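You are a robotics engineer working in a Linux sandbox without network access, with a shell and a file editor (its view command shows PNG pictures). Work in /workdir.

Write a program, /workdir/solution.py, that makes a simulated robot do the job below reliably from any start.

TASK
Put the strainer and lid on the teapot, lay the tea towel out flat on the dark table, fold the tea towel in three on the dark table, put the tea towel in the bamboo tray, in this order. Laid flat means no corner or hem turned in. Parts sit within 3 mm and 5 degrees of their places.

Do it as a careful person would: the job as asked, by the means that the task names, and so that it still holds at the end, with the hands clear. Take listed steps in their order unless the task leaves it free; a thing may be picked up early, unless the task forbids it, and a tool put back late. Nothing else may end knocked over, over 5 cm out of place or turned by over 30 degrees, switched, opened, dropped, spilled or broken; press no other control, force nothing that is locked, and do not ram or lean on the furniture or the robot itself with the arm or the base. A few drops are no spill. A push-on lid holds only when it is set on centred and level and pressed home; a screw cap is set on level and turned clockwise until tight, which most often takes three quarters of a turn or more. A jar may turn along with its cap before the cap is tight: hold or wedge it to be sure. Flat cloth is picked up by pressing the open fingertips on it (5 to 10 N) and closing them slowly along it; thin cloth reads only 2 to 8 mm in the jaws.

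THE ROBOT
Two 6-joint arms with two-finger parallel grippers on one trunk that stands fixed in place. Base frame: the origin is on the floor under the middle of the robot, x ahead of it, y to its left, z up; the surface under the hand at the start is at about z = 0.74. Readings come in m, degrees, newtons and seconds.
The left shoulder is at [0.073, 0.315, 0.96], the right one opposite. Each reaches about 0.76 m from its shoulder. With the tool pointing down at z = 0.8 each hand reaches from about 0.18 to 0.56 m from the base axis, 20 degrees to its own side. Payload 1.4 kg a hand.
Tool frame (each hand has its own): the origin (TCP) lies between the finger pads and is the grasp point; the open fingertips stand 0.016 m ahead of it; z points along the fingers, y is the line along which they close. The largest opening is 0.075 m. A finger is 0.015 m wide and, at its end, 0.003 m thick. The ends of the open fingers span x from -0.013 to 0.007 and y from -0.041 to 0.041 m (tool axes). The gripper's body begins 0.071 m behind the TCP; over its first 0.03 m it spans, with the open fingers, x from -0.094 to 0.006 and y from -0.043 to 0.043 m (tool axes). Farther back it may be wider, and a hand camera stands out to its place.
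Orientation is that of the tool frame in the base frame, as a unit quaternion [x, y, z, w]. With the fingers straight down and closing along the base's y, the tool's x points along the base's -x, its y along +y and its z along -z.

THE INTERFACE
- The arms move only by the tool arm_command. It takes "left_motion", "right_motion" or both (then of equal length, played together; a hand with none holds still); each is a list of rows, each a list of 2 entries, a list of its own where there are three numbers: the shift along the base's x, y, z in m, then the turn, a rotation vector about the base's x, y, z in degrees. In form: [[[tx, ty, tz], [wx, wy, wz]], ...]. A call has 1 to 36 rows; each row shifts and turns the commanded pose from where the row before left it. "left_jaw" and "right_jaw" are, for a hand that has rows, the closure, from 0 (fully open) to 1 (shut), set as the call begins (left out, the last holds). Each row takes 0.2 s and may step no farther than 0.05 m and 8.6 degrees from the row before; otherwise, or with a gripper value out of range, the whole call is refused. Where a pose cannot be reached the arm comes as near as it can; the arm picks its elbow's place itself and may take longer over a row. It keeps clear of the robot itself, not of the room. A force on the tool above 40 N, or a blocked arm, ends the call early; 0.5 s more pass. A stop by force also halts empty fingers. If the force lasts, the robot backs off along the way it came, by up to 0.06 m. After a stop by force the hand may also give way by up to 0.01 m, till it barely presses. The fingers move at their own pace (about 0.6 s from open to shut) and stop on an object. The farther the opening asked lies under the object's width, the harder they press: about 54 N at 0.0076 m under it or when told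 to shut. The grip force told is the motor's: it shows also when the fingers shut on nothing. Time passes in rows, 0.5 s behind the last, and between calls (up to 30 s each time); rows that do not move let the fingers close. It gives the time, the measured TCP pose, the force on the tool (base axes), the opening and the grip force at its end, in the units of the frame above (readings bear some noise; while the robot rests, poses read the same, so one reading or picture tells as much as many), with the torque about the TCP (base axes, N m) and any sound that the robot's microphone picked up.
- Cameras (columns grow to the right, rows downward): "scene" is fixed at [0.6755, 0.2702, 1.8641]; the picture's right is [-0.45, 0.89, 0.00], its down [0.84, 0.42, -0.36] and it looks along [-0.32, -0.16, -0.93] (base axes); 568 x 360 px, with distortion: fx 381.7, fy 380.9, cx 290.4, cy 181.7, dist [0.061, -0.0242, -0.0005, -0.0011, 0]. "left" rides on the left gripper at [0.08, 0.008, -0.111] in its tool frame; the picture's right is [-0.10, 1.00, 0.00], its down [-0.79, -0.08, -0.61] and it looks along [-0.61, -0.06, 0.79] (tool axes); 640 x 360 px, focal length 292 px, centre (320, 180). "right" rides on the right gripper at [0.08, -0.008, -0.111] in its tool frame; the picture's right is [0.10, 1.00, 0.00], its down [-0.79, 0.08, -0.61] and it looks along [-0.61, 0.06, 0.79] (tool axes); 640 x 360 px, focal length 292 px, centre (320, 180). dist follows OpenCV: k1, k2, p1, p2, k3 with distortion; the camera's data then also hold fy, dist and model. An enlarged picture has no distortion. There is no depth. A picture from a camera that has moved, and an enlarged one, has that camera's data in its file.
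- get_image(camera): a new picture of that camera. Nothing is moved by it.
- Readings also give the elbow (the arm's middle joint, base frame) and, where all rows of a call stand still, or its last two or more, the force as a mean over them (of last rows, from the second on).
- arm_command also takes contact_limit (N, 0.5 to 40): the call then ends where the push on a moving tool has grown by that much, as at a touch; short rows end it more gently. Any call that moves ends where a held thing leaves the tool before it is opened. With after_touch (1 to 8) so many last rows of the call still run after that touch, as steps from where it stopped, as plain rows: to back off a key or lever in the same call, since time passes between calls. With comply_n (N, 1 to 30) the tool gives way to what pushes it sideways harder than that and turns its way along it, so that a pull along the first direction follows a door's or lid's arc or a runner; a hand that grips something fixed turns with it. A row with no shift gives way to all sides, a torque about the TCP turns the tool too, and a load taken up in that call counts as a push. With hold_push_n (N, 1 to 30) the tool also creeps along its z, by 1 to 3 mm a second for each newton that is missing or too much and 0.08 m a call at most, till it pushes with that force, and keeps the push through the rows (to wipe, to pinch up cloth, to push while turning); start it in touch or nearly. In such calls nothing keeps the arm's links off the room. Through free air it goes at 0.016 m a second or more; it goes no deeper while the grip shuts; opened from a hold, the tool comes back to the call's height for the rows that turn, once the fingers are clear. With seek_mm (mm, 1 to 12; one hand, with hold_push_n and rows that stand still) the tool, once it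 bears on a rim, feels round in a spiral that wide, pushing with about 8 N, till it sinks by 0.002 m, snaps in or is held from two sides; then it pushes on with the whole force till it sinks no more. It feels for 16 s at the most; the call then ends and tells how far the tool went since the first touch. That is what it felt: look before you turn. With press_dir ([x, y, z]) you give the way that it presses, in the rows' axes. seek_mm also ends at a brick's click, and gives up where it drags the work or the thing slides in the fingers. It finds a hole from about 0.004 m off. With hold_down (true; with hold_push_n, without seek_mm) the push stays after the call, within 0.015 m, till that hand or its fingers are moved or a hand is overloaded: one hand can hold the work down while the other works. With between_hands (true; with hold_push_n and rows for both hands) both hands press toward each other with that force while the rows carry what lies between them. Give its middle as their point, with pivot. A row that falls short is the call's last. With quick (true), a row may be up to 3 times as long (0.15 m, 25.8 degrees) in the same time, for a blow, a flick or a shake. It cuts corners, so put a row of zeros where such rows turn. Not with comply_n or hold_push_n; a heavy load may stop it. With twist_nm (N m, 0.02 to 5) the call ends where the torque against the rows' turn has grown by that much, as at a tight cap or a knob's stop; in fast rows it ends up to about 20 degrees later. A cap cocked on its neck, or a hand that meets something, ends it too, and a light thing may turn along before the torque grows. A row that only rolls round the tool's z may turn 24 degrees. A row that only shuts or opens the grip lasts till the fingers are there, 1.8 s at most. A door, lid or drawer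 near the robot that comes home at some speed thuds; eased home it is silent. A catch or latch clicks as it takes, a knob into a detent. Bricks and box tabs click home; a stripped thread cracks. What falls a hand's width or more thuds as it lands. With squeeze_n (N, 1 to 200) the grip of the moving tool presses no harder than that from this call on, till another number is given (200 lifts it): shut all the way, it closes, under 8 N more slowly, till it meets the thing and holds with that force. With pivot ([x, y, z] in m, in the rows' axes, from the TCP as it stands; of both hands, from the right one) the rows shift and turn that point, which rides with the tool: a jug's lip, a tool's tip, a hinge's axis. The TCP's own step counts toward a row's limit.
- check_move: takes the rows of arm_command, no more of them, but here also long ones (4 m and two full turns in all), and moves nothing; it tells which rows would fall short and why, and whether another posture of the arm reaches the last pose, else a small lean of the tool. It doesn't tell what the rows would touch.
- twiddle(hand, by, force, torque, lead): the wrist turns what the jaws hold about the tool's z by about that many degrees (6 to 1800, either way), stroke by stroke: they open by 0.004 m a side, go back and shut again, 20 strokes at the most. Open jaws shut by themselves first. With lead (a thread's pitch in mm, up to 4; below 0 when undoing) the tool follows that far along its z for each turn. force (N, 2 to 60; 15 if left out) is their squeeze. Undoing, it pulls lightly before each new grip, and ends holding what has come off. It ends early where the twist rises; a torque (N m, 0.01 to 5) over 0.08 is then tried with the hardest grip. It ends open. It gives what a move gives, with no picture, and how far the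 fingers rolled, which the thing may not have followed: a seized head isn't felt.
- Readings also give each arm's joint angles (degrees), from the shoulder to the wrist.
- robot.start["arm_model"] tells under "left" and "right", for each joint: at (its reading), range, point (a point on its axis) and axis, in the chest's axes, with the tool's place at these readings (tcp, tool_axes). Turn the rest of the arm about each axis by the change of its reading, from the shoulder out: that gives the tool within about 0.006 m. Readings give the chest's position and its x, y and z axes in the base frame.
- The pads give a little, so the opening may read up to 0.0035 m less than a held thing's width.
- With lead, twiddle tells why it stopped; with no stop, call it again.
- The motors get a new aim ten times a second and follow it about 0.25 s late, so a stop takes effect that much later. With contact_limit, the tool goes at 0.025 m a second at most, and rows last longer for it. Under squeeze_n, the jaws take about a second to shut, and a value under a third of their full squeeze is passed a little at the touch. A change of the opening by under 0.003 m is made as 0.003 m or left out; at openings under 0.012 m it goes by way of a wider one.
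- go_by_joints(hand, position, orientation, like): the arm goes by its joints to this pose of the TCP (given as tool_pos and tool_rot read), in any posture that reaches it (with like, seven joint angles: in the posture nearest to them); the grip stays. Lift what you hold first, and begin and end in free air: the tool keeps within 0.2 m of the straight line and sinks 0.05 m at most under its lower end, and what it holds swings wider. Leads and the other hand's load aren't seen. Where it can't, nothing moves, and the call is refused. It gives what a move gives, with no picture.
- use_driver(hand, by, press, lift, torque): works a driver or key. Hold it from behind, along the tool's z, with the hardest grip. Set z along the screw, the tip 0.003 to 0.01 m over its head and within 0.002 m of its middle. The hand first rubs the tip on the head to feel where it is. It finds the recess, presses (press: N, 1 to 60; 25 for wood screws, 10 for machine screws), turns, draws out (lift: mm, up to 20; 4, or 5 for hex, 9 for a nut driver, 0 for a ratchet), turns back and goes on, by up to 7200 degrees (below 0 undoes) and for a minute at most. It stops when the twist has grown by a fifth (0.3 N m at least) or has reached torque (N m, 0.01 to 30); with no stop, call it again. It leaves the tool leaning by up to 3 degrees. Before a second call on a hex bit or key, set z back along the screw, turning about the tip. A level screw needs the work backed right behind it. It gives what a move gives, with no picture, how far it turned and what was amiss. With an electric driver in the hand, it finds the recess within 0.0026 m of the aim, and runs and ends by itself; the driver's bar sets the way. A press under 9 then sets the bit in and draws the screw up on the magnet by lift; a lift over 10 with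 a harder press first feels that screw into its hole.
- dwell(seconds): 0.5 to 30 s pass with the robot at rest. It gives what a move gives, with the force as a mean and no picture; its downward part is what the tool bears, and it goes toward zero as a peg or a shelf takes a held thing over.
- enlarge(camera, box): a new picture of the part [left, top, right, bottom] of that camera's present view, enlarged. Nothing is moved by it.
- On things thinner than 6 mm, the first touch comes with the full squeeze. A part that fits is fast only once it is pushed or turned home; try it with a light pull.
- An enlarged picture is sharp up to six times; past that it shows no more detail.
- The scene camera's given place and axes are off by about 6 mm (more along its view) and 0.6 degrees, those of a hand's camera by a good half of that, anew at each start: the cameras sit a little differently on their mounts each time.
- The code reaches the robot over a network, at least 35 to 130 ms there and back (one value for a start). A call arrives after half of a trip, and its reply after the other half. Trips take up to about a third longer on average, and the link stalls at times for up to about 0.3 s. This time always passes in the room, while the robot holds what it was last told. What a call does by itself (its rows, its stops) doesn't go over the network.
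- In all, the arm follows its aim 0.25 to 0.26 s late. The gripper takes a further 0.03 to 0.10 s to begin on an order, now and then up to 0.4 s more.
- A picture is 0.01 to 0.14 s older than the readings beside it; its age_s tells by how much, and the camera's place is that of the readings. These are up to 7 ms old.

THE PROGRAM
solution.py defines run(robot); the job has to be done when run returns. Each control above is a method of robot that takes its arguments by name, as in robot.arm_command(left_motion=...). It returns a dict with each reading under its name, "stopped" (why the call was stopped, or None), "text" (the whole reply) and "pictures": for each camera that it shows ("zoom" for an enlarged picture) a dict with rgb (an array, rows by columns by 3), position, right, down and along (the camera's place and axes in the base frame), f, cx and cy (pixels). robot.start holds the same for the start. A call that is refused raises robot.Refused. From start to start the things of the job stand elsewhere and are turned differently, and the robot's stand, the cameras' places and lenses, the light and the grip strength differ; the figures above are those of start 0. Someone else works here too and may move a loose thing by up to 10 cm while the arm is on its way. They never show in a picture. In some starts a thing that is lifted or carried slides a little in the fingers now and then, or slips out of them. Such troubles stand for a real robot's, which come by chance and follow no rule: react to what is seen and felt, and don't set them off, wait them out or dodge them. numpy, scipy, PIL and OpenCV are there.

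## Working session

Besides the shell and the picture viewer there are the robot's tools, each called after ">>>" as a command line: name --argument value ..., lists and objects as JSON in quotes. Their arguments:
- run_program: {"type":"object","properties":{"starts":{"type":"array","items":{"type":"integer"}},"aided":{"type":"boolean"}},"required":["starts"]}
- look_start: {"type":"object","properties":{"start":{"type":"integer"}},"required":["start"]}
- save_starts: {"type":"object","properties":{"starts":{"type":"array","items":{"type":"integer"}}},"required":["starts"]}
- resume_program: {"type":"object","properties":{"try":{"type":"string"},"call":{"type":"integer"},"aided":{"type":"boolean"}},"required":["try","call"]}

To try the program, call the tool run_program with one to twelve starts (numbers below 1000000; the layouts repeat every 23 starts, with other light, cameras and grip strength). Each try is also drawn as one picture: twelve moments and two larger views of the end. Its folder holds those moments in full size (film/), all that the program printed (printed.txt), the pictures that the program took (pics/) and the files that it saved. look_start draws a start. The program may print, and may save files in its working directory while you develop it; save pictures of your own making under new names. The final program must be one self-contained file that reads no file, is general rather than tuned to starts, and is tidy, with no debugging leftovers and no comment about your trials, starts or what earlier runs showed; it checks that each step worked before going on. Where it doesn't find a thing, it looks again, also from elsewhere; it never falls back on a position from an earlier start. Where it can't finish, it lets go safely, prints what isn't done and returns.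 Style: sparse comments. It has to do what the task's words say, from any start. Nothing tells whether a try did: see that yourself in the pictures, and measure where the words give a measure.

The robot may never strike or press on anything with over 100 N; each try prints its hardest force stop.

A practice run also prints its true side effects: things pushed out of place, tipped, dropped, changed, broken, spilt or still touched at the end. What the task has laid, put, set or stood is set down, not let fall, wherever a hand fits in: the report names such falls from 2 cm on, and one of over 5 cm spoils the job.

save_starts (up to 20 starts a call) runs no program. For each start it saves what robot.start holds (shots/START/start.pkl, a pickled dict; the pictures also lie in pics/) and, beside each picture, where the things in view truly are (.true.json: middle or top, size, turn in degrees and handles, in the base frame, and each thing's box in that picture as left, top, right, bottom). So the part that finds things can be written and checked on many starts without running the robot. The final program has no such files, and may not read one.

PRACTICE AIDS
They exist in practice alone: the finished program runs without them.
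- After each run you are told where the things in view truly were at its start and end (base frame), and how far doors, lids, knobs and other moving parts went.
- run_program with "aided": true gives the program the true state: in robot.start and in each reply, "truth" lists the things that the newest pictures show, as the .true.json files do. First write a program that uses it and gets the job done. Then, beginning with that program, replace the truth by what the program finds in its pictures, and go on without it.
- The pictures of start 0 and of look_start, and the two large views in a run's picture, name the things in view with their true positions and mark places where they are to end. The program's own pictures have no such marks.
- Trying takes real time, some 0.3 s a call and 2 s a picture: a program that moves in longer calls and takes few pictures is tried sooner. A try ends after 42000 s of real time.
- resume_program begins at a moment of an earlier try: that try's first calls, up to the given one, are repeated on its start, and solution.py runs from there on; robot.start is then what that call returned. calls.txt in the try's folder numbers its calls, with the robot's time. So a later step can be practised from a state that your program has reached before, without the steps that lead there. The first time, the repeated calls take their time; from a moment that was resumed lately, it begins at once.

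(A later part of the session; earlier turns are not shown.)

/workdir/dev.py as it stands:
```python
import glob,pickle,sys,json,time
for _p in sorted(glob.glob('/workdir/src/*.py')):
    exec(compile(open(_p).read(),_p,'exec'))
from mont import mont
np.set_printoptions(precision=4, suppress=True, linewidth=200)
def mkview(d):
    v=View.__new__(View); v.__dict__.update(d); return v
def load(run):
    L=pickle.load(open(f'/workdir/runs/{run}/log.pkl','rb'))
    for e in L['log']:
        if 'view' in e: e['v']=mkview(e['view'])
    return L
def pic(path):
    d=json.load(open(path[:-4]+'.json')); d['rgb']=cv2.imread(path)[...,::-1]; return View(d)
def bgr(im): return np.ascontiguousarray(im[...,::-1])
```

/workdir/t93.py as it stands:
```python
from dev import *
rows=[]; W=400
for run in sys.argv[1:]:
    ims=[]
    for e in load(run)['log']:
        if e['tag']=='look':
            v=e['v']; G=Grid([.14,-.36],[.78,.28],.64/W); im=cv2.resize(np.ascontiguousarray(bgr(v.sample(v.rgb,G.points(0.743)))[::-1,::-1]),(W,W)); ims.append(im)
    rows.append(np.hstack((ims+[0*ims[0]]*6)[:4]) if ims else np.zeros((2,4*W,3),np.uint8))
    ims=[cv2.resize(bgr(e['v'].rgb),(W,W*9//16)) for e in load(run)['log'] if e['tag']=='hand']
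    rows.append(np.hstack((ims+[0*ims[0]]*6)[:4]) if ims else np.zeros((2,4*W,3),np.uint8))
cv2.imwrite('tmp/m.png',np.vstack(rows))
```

```bash
cd /workdir; for r in 041_start326 042_start334; do echo == $r; grep -v "SHUT" runs/$r/log.txt | cut -c1-140; done; sed -i 's/\[:4\])/[:6])/g; s/(2,4\*W,3)/(2,6*W,3)/; s/W=400/W=320/' t93.py; python3 t93.py 041_start326 042_start334
```

```text
== 041_start326
JOB 0 032_start326 16:08:47
LOOK 0 t=262 real=9 call=8 area=0.118 box=[0.416 0.299] flat=False ready
    truth [[0.754, 0.041, 0.747], [0.729, -0.248, 0.742], [0.316, -0.218, 0.745], [0.401, 0.032, 0.741]] open 0.96 top 0.753
   stretch -> 0.241 t 283.4
   lay_end -> None t 293.6
LOOK 1 t=298 real=82 call=25 area=0.053 box=[0.325 0.201] flat=False 
    truth [[0.407, 0.16, 0.741], [0.481, -0.035, 0.741], [0.294, -0.072, 0.743], [0.308, 0.197, 0.741]] open 0.44 top 0.768
   stretch -> 0.202 t 318.7
   lay_flat -> None t 405.8
LOOK 2 t=414 real=395 call=52 area=0.116 box=[0.417 0.294] flat=False 
    truth [[0.727, 0.081, 0.747], [0.747, -0.204, 0.743], [0.332, -0.205, 0.745], [0.399, 0.044, 0.743]] open 0.94 top 0.769
LOOK 2h t=433 real=423 call=61 area=0.093 box=[0.338 0.314] flat=False 
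    truth [[0.446, 0.146, 0.745], [0.498, -0.138, 0.743], [0.268, -0.193, 0.987], [0.291, 0.089, 0.948]] open 0.48 top 1.001
   fold -> None t 439.9
LOOK 3 t=444 real=439 call=67 area=0.040 box=[0.307 0.152] flat=False 
    truth [[0.452, 0.154, 0.745], [0.478, -0.137, 0.741], [0.358, -0.159, 0.76], [0.368, 0.123, 0.745]] open 0.33 top 0.767
== 042_start334
JOB 1 032_start334 16:16:31
LOOK 0 t=340 real=3 call=4 area=0.120 box=[0.425 0.3  ] flat=False ready
    truth [[0.739, 0.165, 0.741], [0.725, -0.118, 0.745], [0.316, -0.115, 0.746], [0.349, 0.145, 0.763]] open 0.95 top 0.763
rub left [0.383 0.132] [0.331 0.186] cost 1.6
[down] t=352.5  | l: [0.383 0.129 0.743] F=[-1.  1.  8.] w=7.5
[rubbed] t=355.7  | l: [0.356 0.165 0.743] F=[ 4. -4.  4.] w=7.0
LOOK 1 t=361 real=32 call=16 area=0.116 box=[0.42  0.299] flat=False ready
    truth [[0.706, 0.185, 0.741], [0.715, -0.102, 0.745], [0.305, -0.098, 0.746], [0.322, 0.157, 0.763]] open 0.91 top 0.763
rub left [0.32  0.099] [0.322 0.179] cost 1.1
[down] t=374.3  | l: [0.319 0.097 0.745] F=[-0.  1.  7.] w=7.4
[rubbed] t=377.7  | l: [0.31  0.167 0.745] F=[ 2. -2.  4.] w=7.7
LOOK 2 t=384 real=61 call=28 area=0.116 box=[0.42  0.297] flat=False 
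    truth [[0.717, 0.177, 0.741], [0.675, -0.109, 0.745], [0.272, -0.027, 0.743], [0.332, 0.221, 0.764]] open 0.92 top 0.764
   stretch -> 0.242 t 406.7
   lay_end -> None t 416.7
LOOK 3 t=421 real=131 call=45 area=0.064 box=[0.302 0.23 ] flat=False 
    truth [[0.529, 0.152, 0.741], [0.522, -0.135, 0.746], [0.298, -0.12, 0.743], [0.309, 0.126, 0.76]] open 0.52 top 0.767
   stretch -> 0.252 t 445.6
   lay_flat -> None t 533.1
LOOK 4 t=538 real=327 call=73 area=0.121 box=[0.426 0.299] flat=False ready
    truth [[0.743, 0.136, 0.741], [0.732, -0.146, 0.744], [0.319, -0.138, 0.744], [0.355, 0.12, 0.762]] open 0.96 top 0.762
LOOK 4h t=556 real=362 call=82 area=0.054 box=[0.375 0.225] flat=False 
    truth [[0.535, 0.156, 0.742], [0.539, -0.124, 0.744], [0.29, -0.13, 0.978], [0.305, 0.121, 1.003]] open 0.53 top 1.003
   fold -> None t 562.7
LOOK 5 t=567 real=382 call=88 area=0.040 box=[0.299 0.15 ] flat=False 
    truth [[0.535, 0.156, 0.742], [0.54, -0.125, 0.745], [0.409, -0.117, 0.758], [0.409, 0.133, 0.764]] open 0.33 top 0.767
SCOOP 1 w=3.5 gap 60 tilt 45 F 8 10 went 37 
LOOK 6 t=586 real=405 call=101 area=0.039 box=[0.293 0.151] flat=False 
    truth [[0.535, 0.157, 0.741], [0.519, -0.12, 0.741], [0.406, -0.109, 0.762], [0.409, 0.134, 0.764]] open 0.31 top 0.767
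```

View /workdir/tmp/m.png

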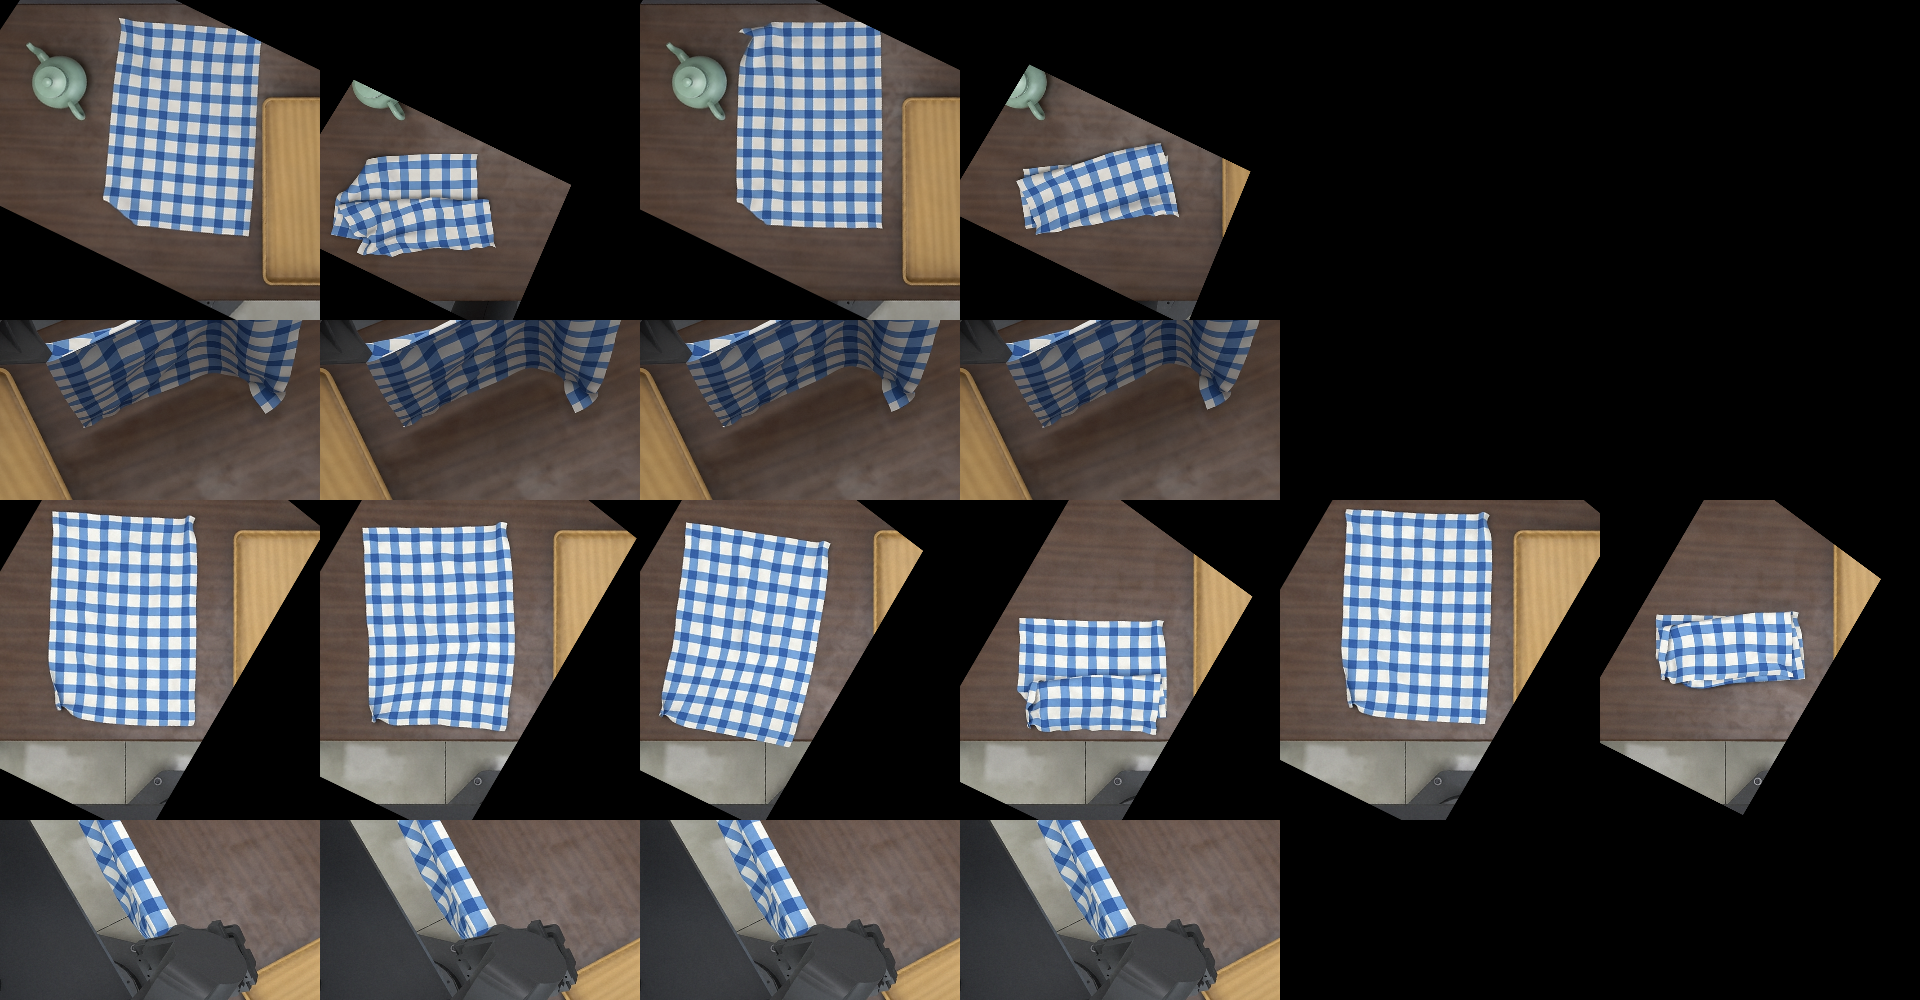

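```bash
cd /workdir && ls && wc -l src/*.py && ls runs | tail -20
```

```text
build.py
dev.py
ed.py
exp
lg.sh
mont.py
pics
runs
sheet.py
shots
solution.py
src
start0
t1.py
t10.py
t11.py
t12.py
t13.py
t14.py
t15.py
t16.py
t17.py
t18.py
t19.py
t2.py
t20.py
t21.py
t22.py
t23.py
t24.py
t25.py
t26.py
t27.py
t28.py
t29.py
t3.py
t30.py
t31.py
t32.py
t33.py
t34.py
t35.py
t36.py
t37.py
t38.py
t39.py
t4.py
t40.py
t41.py
t42.py
t43.py
t44.py
t45.py
t46.py
t47.py
t48.py
t49.py
t5.py
t50.py
t51.py
t52.py
t53.py
t54.py
t55.py
t56.py
t57.py
t58.py
t59.py
t6.py
t60.py
t61.py
t62.py
t63.py
t64.py
t65.py
t66.py
t67.py
t68.py
t69.py
t7.py
t70.py
t71.py
t72.py
t73.py
t74.py
t75.py
t76.py
t77.py
t78.py
t79.py
t8.py
t80.py
t81.py
t82.py
t83.py
t84.py
t85.py
t86.py
t87.py
t88.py
t89.py
t9.py
t90.py
t91.py
t92.py
t93.py
t94.py
t95.py
t96.py
t97.py
t98.py
t99.py
t_ik.py
tags.py
tmp
   211 src/a_base.py
   208 src/b_see.py
   190 src/c_rig.py
   226 src/d_room.py
   135 src/e_round.py
   172 src/e_shape.py
   327 src/f_teapot.py
   534 src/f_towel.py
    31 src/z_run.py
  2034 total
032_start323
032_start325
032_start326
032_start334
032_start337
032_start351
032_start353
032_start356
032_start362
032_start365
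032_start366
033_start326
034_start326
035_start326
036_start326
037_start326
039_start326
040_start334
041_start326
042_start334
```

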